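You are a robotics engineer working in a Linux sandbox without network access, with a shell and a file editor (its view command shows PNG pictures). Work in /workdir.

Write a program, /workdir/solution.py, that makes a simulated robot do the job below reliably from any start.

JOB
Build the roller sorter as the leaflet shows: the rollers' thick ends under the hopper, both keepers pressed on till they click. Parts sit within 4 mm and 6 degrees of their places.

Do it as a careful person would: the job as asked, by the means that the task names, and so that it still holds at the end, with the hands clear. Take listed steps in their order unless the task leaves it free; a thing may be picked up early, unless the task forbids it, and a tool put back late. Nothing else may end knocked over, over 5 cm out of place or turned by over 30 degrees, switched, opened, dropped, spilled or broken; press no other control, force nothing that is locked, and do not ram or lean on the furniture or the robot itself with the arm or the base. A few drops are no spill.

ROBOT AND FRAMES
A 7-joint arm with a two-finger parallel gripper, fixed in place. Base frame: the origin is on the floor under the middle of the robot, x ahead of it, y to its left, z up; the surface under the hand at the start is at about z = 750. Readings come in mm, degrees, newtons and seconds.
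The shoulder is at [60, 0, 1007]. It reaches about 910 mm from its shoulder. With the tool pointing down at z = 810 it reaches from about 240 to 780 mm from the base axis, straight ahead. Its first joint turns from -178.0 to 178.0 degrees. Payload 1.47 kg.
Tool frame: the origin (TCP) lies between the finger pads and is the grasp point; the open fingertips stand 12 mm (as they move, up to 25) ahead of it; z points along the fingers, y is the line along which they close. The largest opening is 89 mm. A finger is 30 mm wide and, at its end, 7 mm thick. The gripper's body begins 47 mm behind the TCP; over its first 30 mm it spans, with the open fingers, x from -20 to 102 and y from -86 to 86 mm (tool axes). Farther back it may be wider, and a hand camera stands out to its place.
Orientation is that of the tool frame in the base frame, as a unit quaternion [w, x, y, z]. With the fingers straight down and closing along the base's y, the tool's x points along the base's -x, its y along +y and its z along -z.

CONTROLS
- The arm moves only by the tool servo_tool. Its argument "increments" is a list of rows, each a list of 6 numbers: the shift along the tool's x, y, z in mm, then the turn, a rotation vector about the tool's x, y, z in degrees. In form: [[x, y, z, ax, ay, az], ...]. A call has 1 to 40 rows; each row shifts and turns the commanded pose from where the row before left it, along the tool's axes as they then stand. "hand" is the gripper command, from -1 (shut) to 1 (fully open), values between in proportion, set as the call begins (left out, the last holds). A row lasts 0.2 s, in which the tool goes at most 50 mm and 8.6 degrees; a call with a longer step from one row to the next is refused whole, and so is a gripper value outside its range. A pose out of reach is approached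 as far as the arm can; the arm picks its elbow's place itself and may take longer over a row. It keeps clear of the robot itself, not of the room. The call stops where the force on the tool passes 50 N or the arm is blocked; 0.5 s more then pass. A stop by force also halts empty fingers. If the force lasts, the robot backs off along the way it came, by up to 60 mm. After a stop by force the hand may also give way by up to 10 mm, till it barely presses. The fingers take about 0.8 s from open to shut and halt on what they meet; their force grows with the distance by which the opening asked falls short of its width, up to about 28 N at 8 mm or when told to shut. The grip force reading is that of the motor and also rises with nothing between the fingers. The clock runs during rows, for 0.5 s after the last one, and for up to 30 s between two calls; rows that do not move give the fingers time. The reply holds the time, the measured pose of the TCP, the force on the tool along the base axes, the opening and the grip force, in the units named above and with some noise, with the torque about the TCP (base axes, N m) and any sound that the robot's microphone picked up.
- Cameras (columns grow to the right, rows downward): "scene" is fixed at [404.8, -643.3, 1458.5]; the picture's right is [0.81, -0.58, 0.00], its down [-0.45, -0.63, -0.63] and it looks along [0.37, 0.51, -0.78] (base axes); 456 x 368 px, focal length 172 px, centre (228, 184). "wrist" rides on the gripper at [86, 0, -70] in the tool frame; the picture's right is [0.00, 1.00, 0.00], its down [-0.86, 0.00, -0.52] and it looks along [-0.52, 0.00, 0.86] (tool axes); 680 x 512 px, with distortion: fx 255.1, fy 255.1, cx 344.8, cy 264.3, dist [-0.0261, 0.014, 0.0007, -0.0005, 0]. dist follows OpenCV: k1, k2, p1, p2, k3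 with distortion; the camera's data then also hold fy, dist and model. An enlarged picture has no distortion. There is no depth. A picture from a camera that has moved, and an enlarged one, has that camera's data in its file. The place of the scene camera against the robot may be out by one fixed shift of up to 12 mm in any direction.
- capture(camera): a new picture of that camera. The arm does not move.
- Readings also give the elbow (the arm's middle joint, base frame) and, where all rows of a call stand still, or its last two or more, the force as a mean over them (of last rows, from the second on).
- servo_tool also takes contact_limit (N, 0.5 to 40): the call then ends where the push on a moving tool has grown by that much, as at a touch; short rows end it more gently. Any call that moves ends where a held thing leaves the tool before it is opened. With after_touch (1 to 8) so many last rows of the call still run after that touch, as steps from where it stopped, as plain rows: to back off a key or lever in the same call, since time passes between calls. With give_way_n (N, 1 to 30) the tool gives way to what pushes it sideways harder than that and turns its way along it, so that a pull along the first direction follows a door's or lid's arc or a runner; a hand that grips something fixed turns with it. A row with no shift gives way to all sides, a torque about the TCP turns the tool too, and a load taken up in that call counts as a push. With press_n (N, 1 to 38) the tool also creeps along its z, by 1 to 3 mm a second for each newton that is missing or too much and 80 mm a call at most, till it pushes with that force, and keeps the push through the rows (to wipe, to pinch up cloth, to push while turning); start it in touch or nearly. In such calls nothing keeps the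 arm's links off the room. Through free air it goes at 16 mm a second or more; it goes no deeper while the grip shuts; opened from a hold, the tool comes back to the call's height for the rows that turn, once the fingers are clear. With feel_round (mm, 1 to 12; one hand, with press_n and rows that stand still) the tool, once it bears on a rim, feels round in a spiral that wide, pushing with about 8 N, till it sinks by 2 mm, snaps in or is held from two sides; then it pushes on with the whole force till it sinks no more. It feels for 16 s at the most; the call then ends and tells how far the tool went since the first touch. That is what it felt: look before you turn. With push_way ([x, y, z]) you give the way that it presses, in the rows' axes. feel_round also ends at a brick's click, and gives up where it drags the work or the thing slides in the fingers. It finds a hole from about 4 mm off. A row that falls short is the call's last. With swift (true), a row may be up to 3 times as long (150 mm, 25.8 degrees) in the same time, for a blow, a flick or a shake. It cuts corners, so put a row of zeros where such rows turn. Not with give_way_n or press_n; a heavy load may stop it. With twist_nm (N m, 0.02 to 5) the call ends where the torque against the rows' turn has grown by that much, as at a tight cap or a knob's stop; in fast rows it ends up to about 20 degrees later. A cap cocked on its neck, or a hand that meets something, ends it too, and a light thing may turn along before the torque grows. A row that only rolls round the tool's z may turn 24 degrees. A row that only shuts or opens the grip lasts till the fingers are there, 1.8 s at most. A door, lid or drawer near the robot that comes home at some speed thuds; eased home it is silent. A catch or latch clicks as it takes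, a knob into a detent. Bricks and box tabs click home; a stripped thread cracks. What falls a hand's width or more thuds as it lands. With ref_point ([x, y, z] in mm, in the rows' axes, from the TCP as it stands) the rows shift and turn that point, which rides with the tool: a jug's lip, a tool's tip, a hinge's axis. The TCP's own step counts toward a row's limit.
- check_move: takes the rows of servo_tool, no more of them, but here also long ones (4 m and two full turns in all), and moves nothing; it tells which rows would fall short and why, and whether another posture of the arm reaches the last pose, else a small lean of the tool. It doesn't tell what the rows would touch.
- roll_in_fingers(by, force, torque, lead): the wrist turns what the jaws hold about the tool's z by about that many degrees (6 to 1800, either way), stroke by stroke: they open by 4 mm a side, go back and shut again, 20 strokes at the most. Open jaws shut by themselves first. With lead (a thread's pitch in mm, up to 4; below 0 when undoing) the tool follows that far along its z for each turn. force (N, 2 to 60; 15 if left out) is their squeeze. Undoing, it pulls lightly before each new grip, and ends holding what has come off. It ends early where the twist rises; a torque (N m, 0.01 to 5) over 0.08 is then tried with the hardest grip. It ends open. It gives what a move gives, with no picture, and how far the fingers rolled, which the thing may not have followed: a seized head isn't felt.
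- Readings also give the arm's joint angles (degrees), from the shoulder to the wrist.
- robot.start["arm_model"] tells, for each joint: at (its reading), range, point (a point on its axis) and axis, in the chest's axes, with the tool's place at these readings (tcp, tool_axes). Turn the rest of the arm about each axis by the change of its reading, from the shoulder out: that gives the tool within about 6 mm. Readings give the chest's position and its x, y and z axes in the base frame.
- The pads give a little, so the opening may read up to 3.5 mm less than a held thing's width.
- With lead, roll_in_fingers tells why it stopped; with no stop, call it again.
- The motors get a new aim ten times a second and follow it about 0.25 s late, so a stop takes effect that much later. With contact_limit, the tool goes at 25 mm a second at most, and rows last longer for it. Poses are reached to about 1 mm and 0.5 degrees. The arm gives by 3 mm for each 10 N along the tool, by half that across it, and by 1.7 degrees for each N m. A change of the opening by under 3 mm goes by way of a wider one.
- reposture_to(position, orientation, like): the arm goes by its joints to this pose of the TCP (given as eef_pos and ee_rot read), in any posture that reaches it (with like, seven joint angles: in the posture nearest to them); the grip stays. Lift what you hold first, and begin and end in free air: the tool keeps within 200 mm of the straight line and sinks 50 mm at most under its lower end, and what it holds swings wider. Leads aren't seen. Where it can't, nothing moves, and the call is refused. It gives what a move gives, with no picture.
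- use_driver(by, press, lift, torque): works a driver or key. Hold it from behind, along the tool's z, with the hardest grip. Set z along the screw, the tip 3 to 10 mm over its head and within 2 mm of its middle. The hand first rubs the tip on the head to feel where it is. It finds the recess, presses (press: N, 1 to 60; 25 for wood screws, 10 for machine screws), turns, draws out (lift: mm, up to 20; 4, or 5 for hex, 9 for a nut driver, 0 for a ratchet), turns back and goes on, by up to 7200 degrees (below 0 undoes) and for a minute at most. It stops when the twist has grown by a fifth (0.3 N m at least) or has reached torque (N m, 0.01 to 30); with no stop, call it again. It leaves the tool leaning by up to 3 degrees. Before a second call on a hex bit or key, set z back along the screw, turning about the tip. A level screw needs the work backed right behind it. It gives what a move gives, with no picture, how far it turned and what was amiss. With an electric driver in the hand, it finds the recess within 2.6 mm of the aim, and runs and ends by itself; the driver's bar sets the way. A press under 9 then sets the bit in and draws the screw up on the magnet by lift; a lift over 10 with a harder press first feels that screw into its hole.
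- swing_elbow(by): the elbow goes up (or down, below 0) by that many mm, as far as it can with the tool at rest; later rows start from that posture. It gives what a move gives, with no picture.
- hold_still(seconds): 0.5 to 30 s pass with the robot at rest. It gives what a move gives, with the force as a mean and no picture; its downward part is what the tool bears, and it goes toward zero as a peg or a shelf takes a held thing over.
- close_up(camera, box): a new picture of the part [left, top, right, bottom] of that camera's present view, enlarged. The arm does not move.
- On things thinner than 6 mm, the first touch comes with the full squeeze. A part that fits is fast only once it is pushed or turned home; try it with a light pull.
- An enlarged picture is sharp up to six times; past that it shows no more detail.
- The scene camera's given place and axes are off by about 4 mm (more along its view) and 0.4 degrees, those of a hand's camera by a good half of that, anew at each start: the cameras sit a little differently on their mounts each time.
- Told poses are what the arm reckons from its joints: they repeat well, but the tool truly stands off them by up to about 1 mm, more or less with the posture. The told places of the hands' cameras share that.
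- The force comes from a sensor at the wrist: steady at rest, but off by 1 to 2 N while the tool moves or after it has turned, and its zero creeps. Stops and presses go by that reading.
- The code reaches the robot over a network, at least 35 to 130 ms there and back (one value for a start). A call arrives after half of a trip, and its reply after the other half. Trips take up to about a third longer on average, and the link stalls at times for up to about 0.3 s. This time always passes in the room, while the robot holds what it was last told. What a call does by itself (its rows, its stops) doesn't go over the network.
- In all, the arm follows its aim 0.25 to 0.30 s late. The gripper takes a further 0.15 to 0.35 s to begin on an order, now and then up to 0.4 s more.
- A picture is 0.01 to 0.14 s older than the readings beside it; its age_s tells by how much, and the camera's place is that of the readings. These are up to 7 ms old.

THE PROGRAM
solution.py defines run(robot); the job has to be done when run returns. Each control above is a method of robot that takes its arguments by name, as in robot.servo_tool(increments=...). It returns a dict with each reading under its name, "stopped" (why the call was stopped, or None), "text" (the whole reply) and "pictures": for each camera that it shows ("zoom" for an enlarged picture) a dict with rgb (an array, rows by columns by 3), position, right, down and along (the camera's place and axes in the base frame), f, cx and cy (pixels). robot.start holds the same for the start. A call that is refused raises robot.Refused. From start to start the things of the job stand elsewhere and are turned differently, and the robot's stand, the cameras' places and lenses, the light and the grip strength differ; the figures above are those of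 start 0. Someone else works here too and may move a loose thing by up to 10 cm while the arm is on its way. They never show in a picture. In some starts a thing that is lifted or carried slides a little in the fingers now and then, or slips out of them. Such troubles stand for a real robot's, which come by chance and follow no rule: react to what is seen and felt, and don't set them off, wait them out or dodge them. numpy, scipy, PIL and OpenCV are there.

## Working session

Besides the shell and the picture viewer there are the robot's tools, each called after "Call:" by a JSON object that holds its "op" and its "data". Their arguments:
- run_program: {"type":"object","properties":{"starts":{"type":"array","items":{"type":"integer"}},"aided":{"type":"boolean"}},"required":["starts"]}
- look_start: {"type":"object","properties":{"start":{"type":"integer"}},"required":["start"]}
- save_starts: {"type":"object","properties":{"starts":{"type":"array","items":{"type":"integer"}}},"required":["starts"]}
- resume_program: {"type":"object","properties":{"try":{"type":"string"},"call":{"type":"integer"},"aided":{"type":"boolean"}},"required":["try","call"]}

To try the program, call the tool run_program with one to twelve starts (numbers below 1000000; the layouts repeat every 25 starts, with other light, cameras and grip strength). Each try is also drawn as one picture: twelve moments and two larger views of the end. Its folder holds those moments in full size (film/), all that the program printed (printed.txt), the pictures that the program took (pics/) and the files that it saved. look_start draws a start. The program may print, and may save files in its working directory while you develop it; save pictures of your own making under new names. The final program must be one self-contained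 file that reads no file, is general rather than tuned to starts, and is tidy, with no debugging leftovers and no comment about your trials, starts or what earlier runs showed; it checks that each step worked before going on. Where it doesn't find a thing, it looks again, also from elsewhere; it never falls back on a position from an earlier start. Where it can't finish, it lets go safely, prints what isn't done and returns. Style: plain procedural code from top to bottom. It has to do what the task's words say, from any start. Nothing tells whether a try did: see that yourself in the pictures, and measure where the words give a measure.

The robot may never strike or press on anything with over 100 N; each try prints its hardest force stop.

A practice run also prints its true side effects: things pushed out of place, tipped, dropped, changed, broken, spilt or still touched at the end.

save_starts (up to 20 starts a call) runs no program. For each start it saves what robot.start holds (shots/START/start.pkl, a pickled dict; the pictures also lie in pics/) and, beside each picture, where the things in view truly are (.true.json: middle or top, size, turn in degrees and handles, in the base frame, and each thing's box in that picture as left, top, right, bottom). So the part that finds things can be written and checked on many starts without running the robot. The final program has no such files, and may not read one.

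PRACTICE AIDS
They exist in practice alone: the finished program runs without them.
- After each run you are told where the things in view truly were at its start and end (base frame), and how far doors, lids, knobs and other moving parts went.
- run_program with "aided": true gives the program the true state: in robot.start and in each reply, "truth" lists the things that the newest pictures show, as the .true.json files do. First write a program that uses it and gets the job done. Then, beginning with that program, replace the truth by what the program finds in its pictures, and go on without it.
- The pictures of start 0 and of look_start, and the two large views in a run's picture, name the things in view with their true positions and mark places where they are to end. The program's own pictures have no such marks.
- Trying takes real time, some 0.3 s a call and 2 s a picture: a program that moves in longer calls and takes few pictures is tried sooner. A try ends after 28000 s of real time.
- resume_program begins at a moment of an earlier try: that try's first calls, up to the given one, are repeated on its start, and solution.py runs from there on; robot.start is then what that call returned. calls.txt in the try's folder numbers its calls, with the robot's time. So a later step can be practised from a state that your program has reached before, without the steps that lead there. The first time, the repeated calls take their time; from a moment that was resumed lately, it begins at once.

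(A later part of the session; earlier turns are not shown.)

```bash
cd /workdir; ls runs; ls runs/009_start150 | head -30; cat /tmp/tab.py; cat /tmp/n.sh; cat dev/lib.py dev/show.py; python3 /tmp/tab.py 009
```

```text
002_start0
003_start0
004_start7
005_start26
005_start52
005_start78
006_start100
006_start129
006_start155
006_start181
006_start207
006_start233
006_start259
006_start285
006_start311
006_start337
007_start100
008_start125
008_start126
008_start128
009_start150
009_start151
009_start153
010_start153
011_start153
012_start153
calls.txt
film
film.png
log.pkl
notes.txt
pics
printed.txt
solution.py
import sys,re,glob
for d in sys.argv[1:]:
    for f in sorted(glob.glob(f'/workdir/runs/{d}*/notes.txt')):
        print(f); L=[re.sub(r'\s+',' ',l).replace('[ ','[').replace(' ]',']').strip() for l in open(f)]; out=''
        for i,l in enumerate(L):
            w=l.split()
            if w[1]=='STEP': out+='\n'+' '.join(w[2:]).replace(', ',',')[:22]
            if w[1]=='plan': out+=' w%s l%.0f'%(w[-7],float(w[-5]))
            if w[1]=='lowered':
                o=next((x for x in L[i:i+4] if x.split()[1]=='off'),None)
                out+=' | h%.1f'%float(w[2])+(' (%.1f %.1f)'%tuple(map(float,re.findall(r'-?\d+\.\d*',o)[:2])) if o else '')
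            if w[1]=='after': out+=' => %.2f (%.1f %.1f %.1f)'%tuple(map(float,re.findall(r'-?\d+\.\d*',l)[:4]))
        print(out)
#!/bin/bash
d=/workdir/runs/${1%_*}_start${1#*_}
awk -v a=$2 -v b=$3 '$1>=a && $1<=b' $d/notes.txt | grep -v -E " (${4:-travel}) " | sed -E 's/ +/ /g; s/\[ /[/g; s/ (bed|frame|keeper|bearing|roller|hopper|rest|[a-z]+ cup)@[^#]*/ /' | cut -c1-130
import pickle,glob,time,sys,os
os.environ.setdefault('OMP_NUM_THREADS','1')
for f in sorted(glob.glob('/workdir/dev/p[0-9]_*.py')): exec(compile(open(f).read(),f,'exec'))
NAMES={'sorter bed':'bed','end frame':'frame','bronze bearing':'bearing','stepped roller':'roller','orange keeper':'keeper','blue hopper':'hopper','red catch cup':'red cup','green catch cup':'green cup','yellow catch cup':'yellow cup','roller rest':'rest'}
SYM={'bed':360,'hopper':360,'roller':360}
def true_thing(t):
    k=NAMES[t['name']]; yaw=t['yaw']-(90 if k=='roller' else 0); T=pose(turn=Z*yaw); T[:3,3]=np.array(t['centre'])-T[:3,:3]@SHAPES[k]['middle']
    return new_thing(k,T)
def yaw_of(T): return np.degrees(np.arctan2(T[1,0],T[0,0]))
def err(a,b):
    s=SYM.get(a['kind'],180); return np.r_[middle_of(a)-middle_of(b),(yaw_of(a['pose'])-yaw_of(b['pose'])+s/2)%s-s/2]
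def overlay(view,things,k=1.0,blockers=(),rot=True):
    o=cv2.resize(np.clip(view['image'],0,255).astype(np.uint8),None,fx=k,fy=k,interpolation=cv2.INTER_CUBIC)
    for t in things:
        P,A,S=seen_edges(view,[t],[b for b in list(things)+list(blockers) if b is not t])
        if len(P)==0: continue
        n,d,w=edge_offsets(view,P,A,2.0)
        for a,ww,d_ in zip(project(view,P),w,d): cv2.circle(o,tuple(np.round(((a+.5)*k-.5)*16).astype(int)),12,(255,255,0) if ww>.3 and abs(d_)<1.3 else (255,0,255),-1,cv2.LINE_AA,4)
    return np.ascontiguousarray(o[::-1,::-1]) if rot else o
def sheet(ims,out='/tmp/m.png',cols=3,labels=None):
    h=max(i.shape[0] for i in ims); w=max(i.shape[1] for i in ims); W=np.zeros((h*((len(ims)+cols-1)//cols),w*cols,3),np.uint8)
    for i,im in enumerate(ims):
        im=np.ascontiguousarray(im)
        if labels: cv2.putText(im,labels[i],(4,16),0,.55,(255,255,255),1,cv2.LINE_AA)
        W[i//cols*h:i//cols*h+im.shape[0],i%cols*w:i%cols*w+im.shape[1]]=im
    cv2.imwrite(out,W[:,:,::-1])
np.set_printoptions(precision=2,suppress=True,linewidth=200)
def note(*a): pass
def load_log(run):
    d=glob.glob(f'/workdir/runs/{run}*' if '_' not in run else '/workdir/runs/%s_start%s'%tuple(run.split('_')))[0]; L=pickle.load(open(d+'/log.pkl','rb')); L['dir']=d; return L
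def picture_of(L,call):
    name,k,r=L['replies'][call-1]; c=list(r['pictures'])[0]
    p=r['pictures'][c]
    if 'rgb' in p: return dict(p,rgb=cv2.imdecode(p['rgb'],1))
    import json
    for f in glob.glob(f"{L['dir']}/pics/*_{c}.json"):
        j=json.load(open(f))
        if 'position' in j and norm(np.array(j['position'])-p['position'])<.06 and abs(j['f']-p['f'])<.06 and abs(j['cx']-p['cx'])<.06: return dict(p,rgb=cv2.imread(f[:-4]+'png')[:,:,::-1])
    return dict(p,rgb=np.zeros((512,680,3),np.uint8))
def shot(L,i):
    s=L['shots'][i]; STATE.update(mount=np.eye(4),gap=s['gap'],tool=s['tool'],bench=750.)
    STATE['bench hue']=L.get('hue') or 160.
    v=view_of(picture_of(L,s['call'])); v['camera']=s['camera']
    return v,[new_thing(*t) for t in s['things']],[new_thing(*t) for t in s['all']]
exec(open('/workdir/dev/lib.py').read())
L=load_log(sys.argv[1]); ims=[]; lab=[]; k=float(os.environ.get('K',1))
for a in sys.argv[2:]:
    if a[0]=='c': ims.append(cv2.resize(np.ascontiguousarray(picture_of(L,int(a[1:]))['rgb'][::-1,::-1]),None,fx=k,fy=k)); lab.append(a); continue
    v,th,al=shot(L,int(a)); ims.append(overlay(v,th,k,al)); lab.append(f"#{a} {L['shots'][int(a)]['tag']}")
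sheet(ims,cols=int(os.environ.get('C',3)),labels=lab)
/workdir/runs/009_start150/notes.txt

red cup (-63,0,8) w52 l30 | h0.5 (-0.2 -0.6) => 0.95 (-0.1 -0.5 0.9)
green cup (0,0,8) w52 l0 | h-1.1 (0.3 -0.1) => 0.91 (0.8 0.2 -0.1)
yellow cup (63,0,8) w52 l0 | h0.2 (0.7 0.3) => 0.97 (0.9 -0.0 0.6)
frame (-112,0,8) w20 l0 | h7.5 (-0.8 1.0) | h7.1 (-0.7 0.8) | h-0.9 (-0.3 0.8) => 0.99 (-0.5 0.9 -0.9)
frame (112,0,8) w20 l1 | h7.2 (-0.4 0.7) | h7.8 (-0.4 0.5) | h-1.1 (0.3 0.8) => 0.99 (0.3 0.7 -0.9)
bearing (-112,20,70) w32 l0 | h-0.3 (-0.7 -0.1) => 1.00 (-1.1 0.2 0.3)
bearing (-112,-20,70) w32 l0 | h0.9 (-0.2 -0.9) => 0.99 (-0.5 -0.1 0.9)
bearing (112,20,70) w32 l0 | h-0.5 (-0.1 -0.1) => 1.00 (-0.3 0.4 -0.8)
bearing (112,-20,70) w32 l0 | h0.2 (0.7 -0.2) => 1.00 (0.3 0.4 -0.1)
roller (0,20,83) w29 l0 | h-1.0 (-0.9 0.1) => 0.92 (-0.8 -0.1 -1.2)
roller (0,-20,83) w29 l1 | h0.9 (-0.3 -0.8) => 0.94 (-0.3 -0.3 0.0)
keeper (-112,0,90) w84 l0 | h-1.2 | h-8.9 => 0.91 (-3.0 -1.4 -3.0) | h6.6 | h-9.3 => 0.90 (-2.3 -1.2 -2.1) | h8.5 (0.1 0.1) | h8.2 (0.4 0.3) | h8.5 (1.1 -0.2) | h5.5 | h-9.9 => 0.89 (-1.8 0.9 -1.4)
keeper (112,0,90) w20 l0 | h1.0 | h-6.0 => 0.80 (-0.5 -0.0 0.6)
hopper (-68,0,103) w54 l30 | h-1.8 (-0.3 -1.0) => 0.95 (-0.4 -0.7 -0.1)
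/workdir/runs/009_start151/notes.txt

red cup (-63,0,8) w54 l45 | h-0.9 (-0.5 -0.4) => 0.95 (-0.2 0.0 -0.8)
green cup (0,0,8) w52 l0 | h-1.0 (0.2 -0.1) => 0.94 (0.2 -0.1 -0.9)
yellow cup (63,0,8) w52 l0 | h-0.1 (-0.4 0.4) => 0.96 (-0.7 0.3 0.4)
frame (-112,0,8) w20 l0 | h-0.1 (0.0 0.1) => 0.99 (-0.1 0.3 0.1)
frame (112,0,8) w20 l0 | h7.4 (0.5 0.7) | h7.7 (0.2 0.6) | h8.2 (1.1 -1.1) | h7.5 (0.3 0.8) | h-1.2 (0.3 1.0) => 0.98 (-0.1 0.9 -1.3)
bearing (-112,20,70) w32 l0 | h0.7 (0.5 -0.3) => 0.97 (0.6 -0.1 -0.1)
bearing (-112,-20,70) w32 l0 | h19.7 (0.7 0.1) | h0.0 (0.3 -0.2) => 0.97 (0.5 0.3 0.1)
bearing (112,20,70) w32 l0 | h0.7 (0.4 -0.4) => 0.95 (-0.5 0.7 -0.3)
bearing (112,-20,70) w32 l15 w32 l30 | h0.1 (0.3 0.5) => 0.93 (-0.4 0.6 -0.5)
roller (0,20,83) w29 l0 | h-0.3 w29 l0 | h-0.1 w29 l0 | h-0.6 w29 l0 | h-0.1 w29 l0 | h2.3 w29 l0 | h-0.3 (-0.7 0.4) => 0.93 (0.2 0.4 -0.2)
roller (0,-20,83) w29 l0 | h0.1 (-0.3 -0.8) => 0.81 (-0.4 0.3 -0.6)
keeper (-112,0,90) w84 l0 | h-0.8 | h-5.5 => 0.76 (-2.8 -1.4 4.8) w84 l0 w84 l0 | h8.0 w84 l0 | h7.7 w84 l0 w84 l0 w84 l0 w84 l0
/workdir/runs/009_start153/notes.txt

red cup (-63,0,8) w54 l30 | h-0.8 (-0.7 0.5) => 0.89 (-0.2 0.5 -0.1)
green cup (0,0,8) w52 l0 | h0.2 (0.2 0.6) => 0.93 (0.1 0.8 0.9)
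yellow cup (63,0,8) w52 l0 | h0.3 (-0.5 -0.3) => 0.94 (-0.5 -0.5 1.4)
frame (-112,0,8) w20 l0 | h-0.6 (0.1 -0.1) => 1.00 (-0.3 -0.1 -0.4)
frame (112,0,8) w20 l0 | h8.6 (-2.6 -0.3) | h7.5 (-0.4 0.4) | h7.7 (0.9 -0.2) | h7.1 (-0.5 0.4) | h-1.4 (0.1 1.1) => 0.99 (0.1 0.6 -1.1)
bearing (-112,20,70) w32 l0 | h0.2 (0.6 -0.0) => 1.00 (0.5 -0.4 0.6)
bearing (-112,-20,70) w32 l0 | h16.8 (0.2 0.5) | h17.0 (0.4 0.4) | h17.7 (0.4 0.0) | h-0.9 (-0.7 0.1) => 1.00 (-0.7 0.4 -0.4)
bearing (112,20,70) w28 l30 | h-1.0 w32 l0 | h0.0 (0.5 -0.1) => 1.00 (0.9 -0.3 0.2)
bearing (112,-20,70) w32 l0 | h20.5 (1.8 -0.4) | h21.4 (1.7 -0.2) | h21.0 (2.6 -0.4) | h1.3 (0.3 0.4) => 1.00 (0.7 -1.2 -0.9)
roller (0,20,83) w29 l0 | h-0.4 (0.1 0.7) => 0.94 (0.1 0.4 -0.7)
roller (0,-20,83) w29 l0 | h-0.2 (0.2 -1.0) => 0.88 (0.5 0.3 -0.6)
keeper (-112,0,90) w20 l15 | h0.6 w84 l0 | h-0.7 | h-10.6 => 0.91 (-1.7 -1.2 -1.8) | h6.7 | h-9.9 => 0.98 (0.3 -0.2 0.3)
keeper (112,0,90) w84 l0 | h-1.1 | h-9.7 => 0.90 (-1.2 -0.9 -1.0)
hopper (-68,0,103) w54 l0 | h27.8 (0.2 -0.3) | h27.9 (0.3 -0.3) | h26.9 (1.2 -0.5) | h27.9 (0.1 -0.2) | h28.7 (-0.1 0.6) | h0.7 (0.3 -1.2) => 0.95 (0.4 -1.1 0.5)
```

View /workdir/start0/pics/000_scene.png

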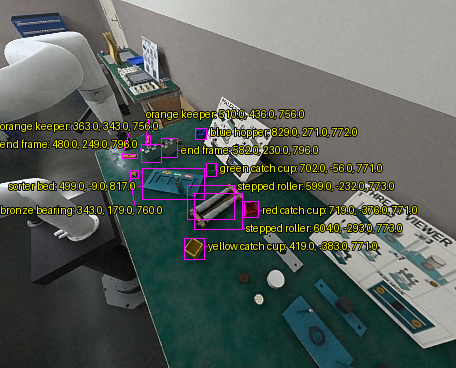

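```bash
cd /workdir; tail -n 60 runs/012_start153/solution.py | cut -c1-200; cat runs/012_start153/notes.txt | cut -c1-170 | head -70
```

```text
    line = f"{len(REPLIES)} {tag} " + ' '.join(words)
    if view is not None:
        line += f' #{len(SHOTS)}'
        SHOTS.append({'tag': tag, 'call': view.get('call'), 'camera': view['camera'], 'tool': view['hand']['pose'], 'gap': view.get('gap'),
                      'things': [(t['kind'], t['pose'].copy()) for t in things], 'all': [(t['kind'], t['pose'].copy()) for t in THINGS if not any(t is u for u in things) and not any(t['kind']==u['kind
    NOTES.append(line)
    if ECHO: print(line)
ECHO = False
_view_of = view_of
def view_of(picture):
    v = _view_of(picture); v['call'] = len(REPLIES); v['gap'] = STATE['gap']; return v
class Recorder:
    def __init__(s, robot): s.robot, s.start, s.Refused = robot, robot.start, robot.Refused
    def __getattr__(s, name):
        def call(**k):
            try: r = getattr(s.robot, name)(**k)
            except s.Refused as e:
                REPLIES.append((name, k, {'refused': str(e)})); note('REFUSED', name, str(e)[:200]); raise
            REPLIES.append((name, k, {**r, 'pictures': {c: {**p, 'rgb': cv2.imencode('.jpg', np.ascontiguousarray(p['rgb']), [cv2.IMWRITE_JPEG_QUALITY, 96, cv2.IMWRITE_JPEG_SAMPLING_FACTOR, cv2.IMWRIT
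            if r.get('stopped') and 'contact_limit' not in k: note('STOPPED', name, r['stopped'], r.get('contact_force'))
            return r
        return call
_run = run
def run(robot):
    t0 = time.process_time()
    try: (_resume if RESUME else _run)(Recorder(robot))
    except Exception: print(traceback.format_exc()[-1200:])
    open('notes.txt', 'w').write('\n'.join(NOTES) + '\n')
    pickle.dump({'start': robot.start, 'replies': REPLIES, 'shots': SHOTS, 'checkpoints': CHECKPOINTS, 'hue': STATE.get('bench hue')}, open('log.pkl', 'wb'))
    print('calls', len(REPLIES), 'cpu', round(time.process_time() - t0), '|'.join(' '.join(l.split('@')[0].split()[:4]) for l in NOTES if l.split()[1].isupper() and l.split()[1] != 'STEP')[:600])
CHECKPOINTS = {}
_build_in = build_in
def build_in(kind, place):
    note('STEP', kind, place)
    CHECKPOINTS[len(REPLIES)] = pickle.dumps({'things': [{k: v for k, v in t.items() if k in ('kind', 'pose', 'seat')} for t in THINGS], 'step': STEPS.index((kind, place)),
        'state': {k: ({a: b for a, b in v.items() if a in ('focal', 'centre', 'told', 'camera', 'size')} | {'hand': {'pose': v['hand']['pose']}} if k == 'wide' else v) for k, v in STATE.items() if k !
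    return _build_in(kind, place)
RESUME = None
def _resume(robot):
    import base64, zlib
    c = pickle.loads(zlib.decompress(base64.b85decode(RESUME)))
    THINGS[:] = [dict(t, shape=SHAPES[t['kind']]) for t in c['things']]; STATE.update({'catches': 0} | c['state'], robot=robot)
    finish(STEPS[c['step']:])
RESUME = b'c%01Ld$gwKS>N{!*fJQ0*n~ry#AFOgmK#n2On`=^*~a5iAy9>J46YCCku+n;8q0%Dwq$H?54McmDJY9!)u9}QghiTFC=S@f*d()8Sx$h)iAb^>z@!-tEeR};0|{+fD3z?|zTc(K@BT@)OKA2V%+i<b=led-^WM*O-S2x{*FJp0cV77^dms9F?S*Hazv9l
_set_in = set_in
def set_in(seat):
    thing = STATE["held"]; above = seat_depth(thing) + 4; goal = sight(seat); bring(raised(goal, above)); goal = sight(seat)
    h = lambda: round(held_pose()[2, 3] - goal[2, 3], 1)
    off = lambda: ((middle_of(dict(thing, pose=held_pose())) - carry(goal, thing['shape']['middle'])) @ goal[:3, :3]).round(1)
    for nudge in [(0.7, 0, 0), (-0.7, 0, 0), (0, 1.2, 0), (0, -1.2, 0), (1.4, 0, 0), (-1.4, 0, 0), (-1.2, -1.2, 0), (2.2, -1, 0)]:
        g = goal @ pose(nudge); bring(raised(g, above)); lower(g, 8.0); h0 = off(); t0 = REPLIES[-1][2]['time']
        if h() > 2.5:
            r = follow([STATE['aim']] * 3, press_n=10, feel_round=3, push_way=(-STATE['aim'][2, :3]).round(4).tolist())
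            print(nudge, h0, '->', off(), STATE['force'], round(r['time'] - t0), r.get('the tool went since the first touch'), (r['stopped'] or '')[17:60], r.get('heard'))
            STATE['aim'] = STATE['tool']; touch(raised(STATE['aim'], -5), 2.0)
        else: print(nudge, h0, 'in', REPLIES[-1][2].get('heard'))
        move(raised(STATE['aim'], above - h()), 2.0); STATE['aim'] = STATE['tool']
        goal = sight(seat)
    return _set_in(seat)
def finish(steps): build_in(*steps[0])
0 STEP keeper (112, 0, 90)
0 plan keeper 84 0.03 0.32 True [421.24 336.79 771.49]
0 travel 2 912.38 836.49 [ 42.96  14.66   0.01 121.61   0.03  43.71 -24.67]
2 locate 0.96 keeper@[421.7 337.1 756.8]y67.6 #0
5 down [-0.39 -0.08  0.08] [-0.1  0.5  0.1]
6 shut 84.00 84 [ 0.3 -0.1 -0.1]
7 lifted 84.00 [ 0.1  0.3 -0.2]
7 travel 2 940.41 940.41 [-12.14  11.33  -0.01 107.37  -0.28  61.54  74.34]
11 sorter 0.78 bed@[562.7   1.7 817.5]y-86.3 #1
12 held 0.74 [0.54 0.84 0.61] [-0.02 -0.06  0.01] keeper@[ 568.6 -111.   882.5]y-86.3 #2
12 seat 0.92 frame@[ 569.7 -110.3  805.8]y93.7 #3
12 off [ 0.6  -1.57 35.12] [-0.08  0.03  0.03]
14 held 0.80 [0.23 0.   0.24] [ 0.01 -0.14 -0.  ] keeper@[ 569.9 -110.2  862.2]y-86.3 #4
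14 seat 0.89 frame@[ 569.3 -110.1  805.8]y93.4 #5
14 off [ 0.02  0.3  14.97] [-0.01  0.04  0.29]
16 HEARD snap
16 lowered -1.13 [ 0.5  1.8 -0.9] 1
17 HEARD pop
18 held 0.85 [-0.02 -0.02  0.  ] [ 0.02 -0.16 -0.01] keeper@[ 569.6 -111.1  863.6]y-86.8 #6
18 seat 0.89 frame@[ 568.9 -110.9  805.9]y93.6 #7
18 off [-0.01  0.39 16.26] [ 0.08  0.03 -0.33]
20 HEARD snap
20 lowered -1.15 [-0.4  0.2  0.5] 1
21 HEARD pop
22 held 0.82 [-0.11 -0.19 -0.06] [-0.   -0.13  0.01] keeper@[ 569.1 -109.7  862.3]y-86.3 #8
22 seat 0.90 frame@[ 569.1 -110.8  806. ]y93.5 #9
22 off [-1.38 -0.22 14.81] [ 0.18 -0.03  0.2 ]
24 lowered 7.93 [-0.3  0.4  0.4] 0
25 STOPPED servo_tool stopped in row 3: it sank and bears again, or is held from two sides; the commanded pose is now the measured one [0.1, 0.1, 0.3]
25 HEARD snap
27 HEARD pop
28 held 0.70 [-0.08  0.14  0.  ] [-0.02 -0.11  0.02] keeper@[ 569.6 -109.9  862.5]y-86.3 #10
28 seat 0.95 frame@[ 569.  -110.5  805.4]y93.5 #11
28 off [-0.94  0.31 15.55] [ 0.2  -0.29  0.17]
30 HEARD snap
30 lowered -0.65 [3.4 1.  0.5] 1
31 HEARD pop
32 held 0.82 [ 0.13 -0.4   0.22] [ 0.02 -0.06 -0.01] keeper@[ 568.  -110.9  861.3]y-86.2 #12
32 seat 0.97 frame@[ 569.1 -110.   804.3]y93.5 #13
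32 off [ 0.44 -1.32 15.45] [0.12 0.03 0.24]
34 lowered 7.96 [-0.2  2.1  0. ] 0
35 STOPPED servo_tool stopped in row 3: it sank and bears again, or is held from two sides; the commanded pose is now the measured one [-0.4, 1.2, 0.2]
35 HEARD snap
37 HEARD pop
38 held 0.64 [-0.19  0.16 -0.07] [ 0.02 -0.07 -0.02] keeper@[ 569.4 -110.2  861.4]y-86.6 #14
38 seat 0.97 frame@[ 569.  -109.7  803.8]y93.6 #15
38 off [ 0.08  0.23 16.1 ] [ 0.25 -0.02 -0.16]
40 HEARD snap
40 lowered 0.69 [ 0.5 -0.9  0.1] 1
41 HEARD pop
42 held 0.76 [0.1  0.07 0.15] [ 0.03 -0.11 -0.02] keeper@[ 569.8 -108.2  860.9]y-86.6 #16
42 seat 0.97 frame@[ 568.9 -109.7  804.1]y93.5 #17
42 off [-1.93  0.89 15.31] [ 0.29  0.09 -0.08]
44 HEARD snap
44 lowered 0.41 [ 2.8 -0.5  0.5] 1
45 HEARD pop
46 held 0.77 [-0.34 -0.05 -0.26] [ 0.02 -0.15 -0.01] keeper@[ 566.9 -108.7  860.2]y-86.6 #18
46 seat 0.95 frame@[ 569.2 -109.3  804.2]y93.5 #19
46 off [-1.18 -2.26 14.52] [-0.04 -0.06 -0.11]
48 lowered 11.25 [-0.5  0.5  1.1] 0
49 STOPPED servo_tool stopped in row 3: it sank and bears again, or is held from two sides; the commanded pose is now the measured one [-0.1, -0.2, 1.2]
49 HEARD snap
51 HEARD pop
52 held 0.71 [0.11 0.39 0.26] [-0.02  0.01  0.02] keeper@[ 568.9 -109.2  861. ]y-86.3 #20
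52 seat 0.96 frame@[ 568.7 -109.5  804.3]y93.4 #21
52 off [-0.74  0.25 15.18] [0.25 0.03 0.29]
53 held 0.74 [0.06 0.06 0.2 ] [-0.02  0.01  0.02] keeper@[ 568.8 -109.2  860.8]y-86.3 #22
53 seat 0.97 frame@[ 568.8 -109.4  804.3]y93.4 #23
53 off [-0.62  0.14 14.98] [0.21 0.08 0.3 ]
55 held 0.68 [-0.23 -0.11 -0.11] [-0.   -0.07  0.01] keeper@[ 568.8 -109.   860.5]y-86.3 #24
```

```bash
cd /workdir; grep -v "^RESUME = b" runs/011_start153/solution.py | tail -n 45 | cut -c1-200; cat runs/011_start153/notes.txt | cut -c1-150 | grep -v travel | head -90
```

```text
        def call(**k):
            try: r = getattr(s.robot, name)(**k)
            except s.Refused as e:
                REPLIES.append((name, k, {'refused': str(e)})); note('REFUSED', name, str(e)[:200]); raise
            REPLIES.append((name, k, {**r, 'pictures': {c: {**p, 'rgb': cv2.imencode('.jpg', np.ascontiguousarray(p['rgb']), [cv2.IMWRITE_JPEG_QUALITY, 96, cv2.IMWRITE_JPEG_SAMPLING_FACTOR, cv2.IMWRIT
            if r.get('stopped') and 'contact_limit' not in k: note('STOPPED', name, r['stopped'], r.get('contact_force'))
            return r
        return call
_run = run
def run(robot):
    t0 = time.process_time()
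    try: (_resume if RESUME else _run)(Recorder(robot))
    except Exception: print(traceback.format_exc()[-1200:])
    open('notes.txt', 'w').write('\n'.join(NOTES) + '\n')
    pickle.dump({'start': robot.start, 'replies': REPLIES, 'shots': SHOTS, 'checkpoints': CHECKPOINTS, 'hue': STATE.get('bench hue')}, open('log.pkl', 'wb'))
    print('calls', len(REPLIES), 'cpu', round(time.process_time() - t0), '|'.join(' '.join(l.split('@')[0].split()[:4]) for l in NOTES if l.split()[1].isupper() and l.split()[1] != 'STEP')[:600])
CHECKPOINTS = {}
_build_in = build_in
def build_in(kind, place):
    note('STEP', kind, place)
    CHECKPOINTS[len(REPLIES)] = pickle.dumps({'things': [{k: v for k, v in t.items() if k in ('kind', 'pose', 'seat')} for t in THINGS], 'step': STEPS.index((kind, place)),
        'state': {k: ({a: b for a, b in v.items() if a in ('focal', 'centre', 'told', 'camera', 'size')} | {'hand': {'pose': v['hand']['pose']}} if k == 'wide' else v) for k, v in STATE.items() if k !
    return _build_in(kind, place)
RESUME = None
def _resume(robot):
    import base64, zlib
    c = pickle.loads(zlib.decompress(base64.b85decode(RESUME)))
    THINGS[:] = [dict(t, shape=SHAPES[t['kind']]) for t in c['things']]; STATE.update({'catches': 0} | c['state'], robot=robot)
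    finish(STEPS[c['step']:])
_set_in = set_in
def set_in(seat):
    thing = STATE["held"]; above = seat_depth(thing) + 4; goal = sight(seat); bring(raised(goal, above)); goal = sight(seat)
    h = lambda: round(held_pose()[2, 3] - goal[2, 3], 1)
    off = lambda: ((middle_of(dict(thing, pose=held_pose())) - carry(goal, thing['shape']['middle'])) @ goal[:3, :3]).round(1)
    for nudge in [(0.7, 0, 0), (-0.7, 0, 0), (0, 1.2, 0), (0, -1.2, 0), (1.4, 0, 0), (-1.4, 0, 0), (-1.2, -1.2, 0), (2.2, -1, 0)]:
        g = goal @ pose(nudge); bring(raised(g, above)); lower(g, 8.0); h0 = off(); t0 = REPLIES[-1][2]['time']
        if h() > 2.5:
            r = follow([STATE['aim']] * 3, press_n=10, feel_round=3, push_way=(-STATE['aim'][2, :3]).round(4).tolist())
            print(nudge, h0, '->', off(), STATE['force'], round(r['time'] - t0), r.get('the tool went since the first touch'), (r['stopped'] or '')[17:60], r.get('heard'))
            STATE['aim'] = STATE['tool']; touch(raised(STATE['aim'], -5), 2.0)
        else: print(nudge, h0, 'in', REPLIES[-1][2].get('heard'))
        move(raised(STATE['aim'], above - h()), 2.0); STATE['aim'] = STATE['tool']
        goal = sight(seat)
    return _set_in(seat)
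def finish(steps): build_in(*steps[0])
0 STEP bearing (-112, -20, 70)
0 plan bearing 32 0.00 0.42 True [384.24 260.31 777.76]
4 locate 0.99 bearing@[384.5 260.7 759.7]y53.9 #0
7 down [-0.63 -0.11  0.45] [-0.2  0.3  0.1]
8 shut 32.00 32 [-0.1 -0.1  0.1]
9 lifted 32.00 [-0.3 -0.1 -0.8]
13 sorter 0.85 bed@[562.3   1.8 817.1]y-86.2 #1
14 held 0.98 [-0.3   0.3  -0.23] [-0.   -0.1   0.01] bearing@[533.9 112.2 874.8]y93.8 #2
14 seat 0.98 frame@[554.9 113.3 804.8]y93.8 #3
14 off [ 0.23  1.58 44.65] [ 0.03  0.13 -0.03]
16 held 0.95 [ 0.01 -0.14  0.03] [ 0.02  0.01 -0.01] bearing@[535.5 112.1 854.3]y93.8 #4
16 seat 0.97 frame@[555.2 113.4 805. ]y93.8 #5
16 off [ 0.01  0.15 23.99] [ 0.03  0.12 -0.06]
18 lowered 19.48 [0.2 0.1 0. ] 0
22 held 0.94 [-0.04  0.1   0.01] [ 0.  0. -0.] bearing@[527.2 107.9 854.4]y93.1 #6
22 seat 0.95 frame@[555.2 113.1 805.4]y93.9 #7
22 off [-3.23  8.65 23.56] [ 0.13  0.02 -0.75]
24 lowered 18.42 [-0.1 -0.3 -0.7] 0
28 held 0.93 [-0.17 -0.15 -0.2 ] [-0.   -0.07  0.  ] bearing@[533.5 112.5 854.4]y93.6 #8
28 seat 0.94 frame@[554.7 113.7 805.9]y93.7 #9
28 off [ 0.24  1.53 23.09] [ 0.04 -0.37 -0.18]
30 lowered -1.40 [-0.3  0.   0.2] 0
32 held 0.93 [0.05 0.06 0.09] [-0.    0.15  0.  ] bearing@[533.8 112.3 855.8]y93.6 #10
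32 seat 0.94 frame@[555.  113.4 806.1]y93.8 #11
32 off [ 0.26  1.59 24.31] [ 0.17 -0.28 -0.21]
34 lowered 18.33 [-0.2 -0.3  0.5] 0
38 held 0.94 [ 0.05 -0.04  0.06] [ 0.01  0.01 -0.  ] bearing@[536.7 110.5 855.5]y92.4 #12
38 seat 0.90 frame@[555.  113.2 805.5]y93.8 #13
38 off [-1.54 -1.3  24.69] [ 0.01 -0.05 -1.34]
40 lowered 18.69 [0.1 0.5 0.2] 0
44 held 0.94 [-0.14 -0.19 -0.08] [-0.01 -0.05 -0.  ] bearing@[530.6 115.2 854.6]y92.8 #14
44 seat 1.00 frame@[554.8 113.5 805.4]y93.8 #15
44 off [ 3.27  4.41 23.85] [-0.24  0.22 -1.02]
46 lowered 18.76 [-0.3  0.   0.4] 0
50 held 0.95 [-0.22  0.03 -0.21] [-0.01 -0.06  0.01] bearing@[532.5 113.5 854.9]y93.5 #16
50 seat 1.00 frame@[553.5 113.3 804.7]y93.9 #17
50 off [ 1.62  1.32 24.93] [-0.2   0.3  -0.39]
52 lowered 19.73 [0.1 0.6 0.1] 0
56 held 0.90 [-0.08  0.21 -0.13] [ 0.01  0.01 -0.01] bearing@[533.5 107.  853.9]y93.9 #18
56 seat 0.99 frame@[553.6 113.1 804.3]y94.5 #19
56 off [-4.54  0.83 24.21] [ 0.4  -0.25 -0.62]
58 lowered 20.13 [-0.5 -0.3  0.6] 0
59 STOPPED servo_tool stopped in row 3: it sank and bears again, or is held from two sides; the commanded pose is now the measured one [-0.2, 0.5, 0.6
62 held 0.90 [ 0.11 -0.09  0.09] [ 0.01  0.02 -0.01] bearing@[534.2 111.3 854.3]y94.1 #20
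62 seat 0.98 frame@[553.4 113.5 804. ]y94.5 #21
62 off [-0.68 -0.37 24.95] [ 0.1   0.3  -0.41]
63 held 0.88 [ 0.09 -0.    0.08] [ 0.02  0.   -0.01] bearing@[534.3 111.3 854.2]y94.2 #22
63 seat 0.98 frame@[553.4 113.6 803.8]y94.5 #23
63 off [-0.71 -0.53 25.1 ] [ 0.08  0.3  -0.34]
65 held 0.90 [ 0.03  0.13 -0.  ] [ 0.01  0.02 -0.  ] bearing@[533.1 111.4 852.6]y94.7 #24
65 seat 0.99 frame@[553.3 113.4 803.6]y94.5 #25
65 off [-0.3   0.55 23.67] [-0.04 -0.18  0.28]
67 lowered 1.07 [-0.6  0.2  0.5] 0
68 held 0.88 [-0.14 -0.33 -0.15] [-0.    0.04  0.  ] bearing@[534.2 112.2 830.2]y94.6 #26
68 seat 0.96 frame@[552.9 113.7 803.8]y94.3 #27
68 off [-0.04 -1.08  1.  ] [-0.07 -0.23  0.27]
71 after 0.99 [-0.12  1.2   0.03] [ 0.11 -0.24  0.8 ] bearing@[533.8 112.1 829.9]y94.6 #28
```

```bash
cd /workdir; python3 - <<'E'
import pickle,glob
for d in ['009_start150','009_start151','009_start153','010_start153']:
    L=pickle.load(open('runs/'+d+'/log.pkl','rb'))
    print(d,[(i+1,n,r.get('heard')) for i,(n,k,r) in enumerate(L['replies']) if r.get('heard')])
    print({i:pickle.loads(v)['step'] for i,v in L['checkpoints'].items()})
r=L['replies'][5][2]; print(r.keys()); print(r['text'][:600])
E
cat runs/010_start153/printed.txt | cut -c1-200; cat runs/009_start150/printed.txt | cut -c1-600
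```

```text
009_start150 [(313, 'servo_tool', 'snap'), (315, 'servo_tool', 'pop'), (319, 'servo_tool', 'snap'), (328, 'servo_tool', 'pop'), (337, 'servo_tool', 'snap'), (338, 'servo_tool', 'pop'), (342, 'servo_tool', 'snap'), (350, 'servo_tool', 'pop'), (378, 'servo_tool', 'snap'), (379, 'servo_tool', 'pop'), (383, 'servo_tool', 'snap'), (401, 'servo_tool', 'snap')]
{38: 0, 58: 1, 80: 2, 102: 3, 134: 4, 168: 5, 190: 6, 212: 7, 232: 8, 252: 9, 274: 10, 296: 11, 386: 12, 410: 13}
009_start151 [(431, 'servo_tool', 'snap')]
{39: 0, 60: 1, 82: 2, 106: 3, 126: 4, 172: 5, 194: 6, 222: 7, 242: 8, 268: 9, 394: 10, 414: 11}
009_start153 [(382, 'servo_tool', 'snap'), (384, 'servo_tool', 'pop'), (388, 'servo_tool', 'snap'), (397, 'servo_tool', 'pop'), (406, 'servo_tool', 'snap'), (407, 'servo_tool', 'pop'), (411, 'servo_tool', 'snap'), (430, 'servo_tool', 'snap'), (432, 'servo_tool', 'pop'), (436, 'servo_tool', 'snap')]
{42: 0, 62: 1, 84: 2, 104: 3, 126: 4, 172: 5, 194: 6, 234: 7, 269: 8, 309: 9, 330: 10, 351: 11, 414: 12, 439: 13}
010_start153 []
{0: 13}
dict_keys(['stopped', 'text', 'time', 'eef_pos', 'ee_rot', 'contact_force', 'mean force', 'torque', 'grip_width', 'grasp_force', 'joint angles', 'elbow', "joints allow a turn about the tool's z of", 'chest position', 'chest axes', 'pictures'])
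time: 681.4
eef_pos: [721.5, 138.3, 801.1]
ee_rot: [0.0, 0.983, 0.181, -0.002]
contact_force: [-0.4, 0.2, -0.1]
mean force: [-0.33, 0.15, -0.09]
torque: [-0.02, -0.06, 0.0]
grip_width: 54.1
grasp_force: 27.5
joint angles: [11.7, 52.0, 0.1, 66.9, -0.1, 61.3, -9.0]
elbow: [318.2, 54.0, 1145.8]
joints allow a turn about the tool's z of: [200.0, -180.0]
chest position: [-0.0, -0.0, 1007.0]
chest axes: [[1.0, 0.0, 0.0], [0.0, 1.0, 0.0], [0.0, 0.0, 1.0]]
feel (1.2, 0, 0) 1.1 -> [ 1.  -0.7  0.4] [-2.9 -0.1  2.1] 17 ['the tool went since the first touch: [-1.7, 0.2, -1.8]', 'stopped in row 3: it sank and bears again, or is held from two sides; the comma
    then [ 0.7 -0.6  0.6] [-1.3 -0.5  1.2] None
feel (0, 1.2, 0) 28.3 -> [ 0.5 -0.7  0.1] [ 0.6 -0.4  1.9] 4 ['the tool went since the first touch: [-2.6, -0.2, -29.1]', 'stopped in row 3: it sank and bears again, or is held from two sides; the com
    then [ 0.4 -0.7  0.4] [ 0.7 -0.1  1.1] None
feel (-1.2, -1.2, 0) 1.1 -> [ 0.8 -1.   0.4] [-2.3 -2.4  9.8] 17 ['the tool went since the first touch: [-0.7, -1.0, -1.6]'] None
    then [ 0.5 -1.2 -0.3] [ 0.  -0.5  0.5] None
feel (2.2, -1, 0) 26.7 -> [ 0.8 -1.2 -0.2] [-0.5  0.   0.5] 4 ['the tool went since the first touch: [-1.1, 0.6, -27.5]', 'stopped in row 3: it sank and bears again, or is held from two sides; the com
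    then [ 0.8 -1.1 -0. ] [-0.6 -0.2  0.4] None
wiggle (1.2, 0, 0) 27.7 -> [ 0.4 -1.3 22.3] [ 3.4  1.1 -1.3] 8  None
    then [ 1.  -0.9  0.9] [4.  0.7 0.6] None
wiggle (0, 1.2, 0) 28.2 -> [ 0.  -1.2 23.5] [ 0.8 -1.6 -0.7] 8  None
    then [ 0.  -1.4  1.1] [ 0.7 -0.8  2.1] None
wiggle (-1.2, -1.2, 0) 1.0 -> [ 0.1 -0.9  0.8] [ 3.3 -2.2  6. ] 8  None
    then [ 0.3 -1.   0.6] [ 0.6 -0.8  0.6] None
wiggle (2.2, -1, 0) 1.2 -> [ 1.  -0.7  0.9] [2.8 2.3 6.8] 8  None
    then [ 1.1 -0.8  0.8] [0.  1.3 0.6] None
Traceback (most recent call last):
  File "solution.py", line 1662, in run
    try: (_resume if RESUME else _run)(Recorder(robot))
         ~~~~~~~~~~~~~~~~~~~~~~~~~~~~~^^^^^^^^^^^^^^^^^
  File "solution.py", line 1679, in _resume
    finish(STEPS[c['step']:])
    ~~~~~~^^^^^^^^^^^^^^^^^^^
  File "solution.py", line 1608, in finish
    while left and build_in(*left[0]):
                   ~~~~~~~~^^^^^^^^^^
  File "solution.py", line 1673, in build_in
    return _build_in(kind, place)
  File "solution.py", line 1587, in build_in
    if is_seat and seat_part(min(seats, key=lambda seat: norm(turn_between(bed_pose() @ seat, goal)))):
                   ~~~~~~~~~^^^^^^^^^^^^^^^^^^^^^^^^^^^^^^^^^^^^^^^^^^^^^^^^^^^^^^^^^^^^^^^^^^^^^^^^^^
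  File "solution.py", line 1563, in seat_part
    if not set_in(seat):
           ~~~~~~^^^^^^
  File "solution.py", line 1704, in set_in
    raise Exception('end')
Exception: end

calls 61 cpu 6 16 STOPPED servo_tool stopped|22 STOPPED servo_tool stopped|34 STOPPED servo_tool stopped
The sorter is built.
calls 432 cpu 92 50 SLID 0.98 [|72 SLID 0.82 [0.59|119 STUCK frame|125 STUCK frame|153 STUCK frame|159 STUCK frame|322 NOT SEATED keeper|332 SLID 0.98 [|345 NOT SEATED keeper|360 STUCK keeper|366 STUCK keeper|372 STUCK keeper|427 SLID 0.93 [-0.64
```

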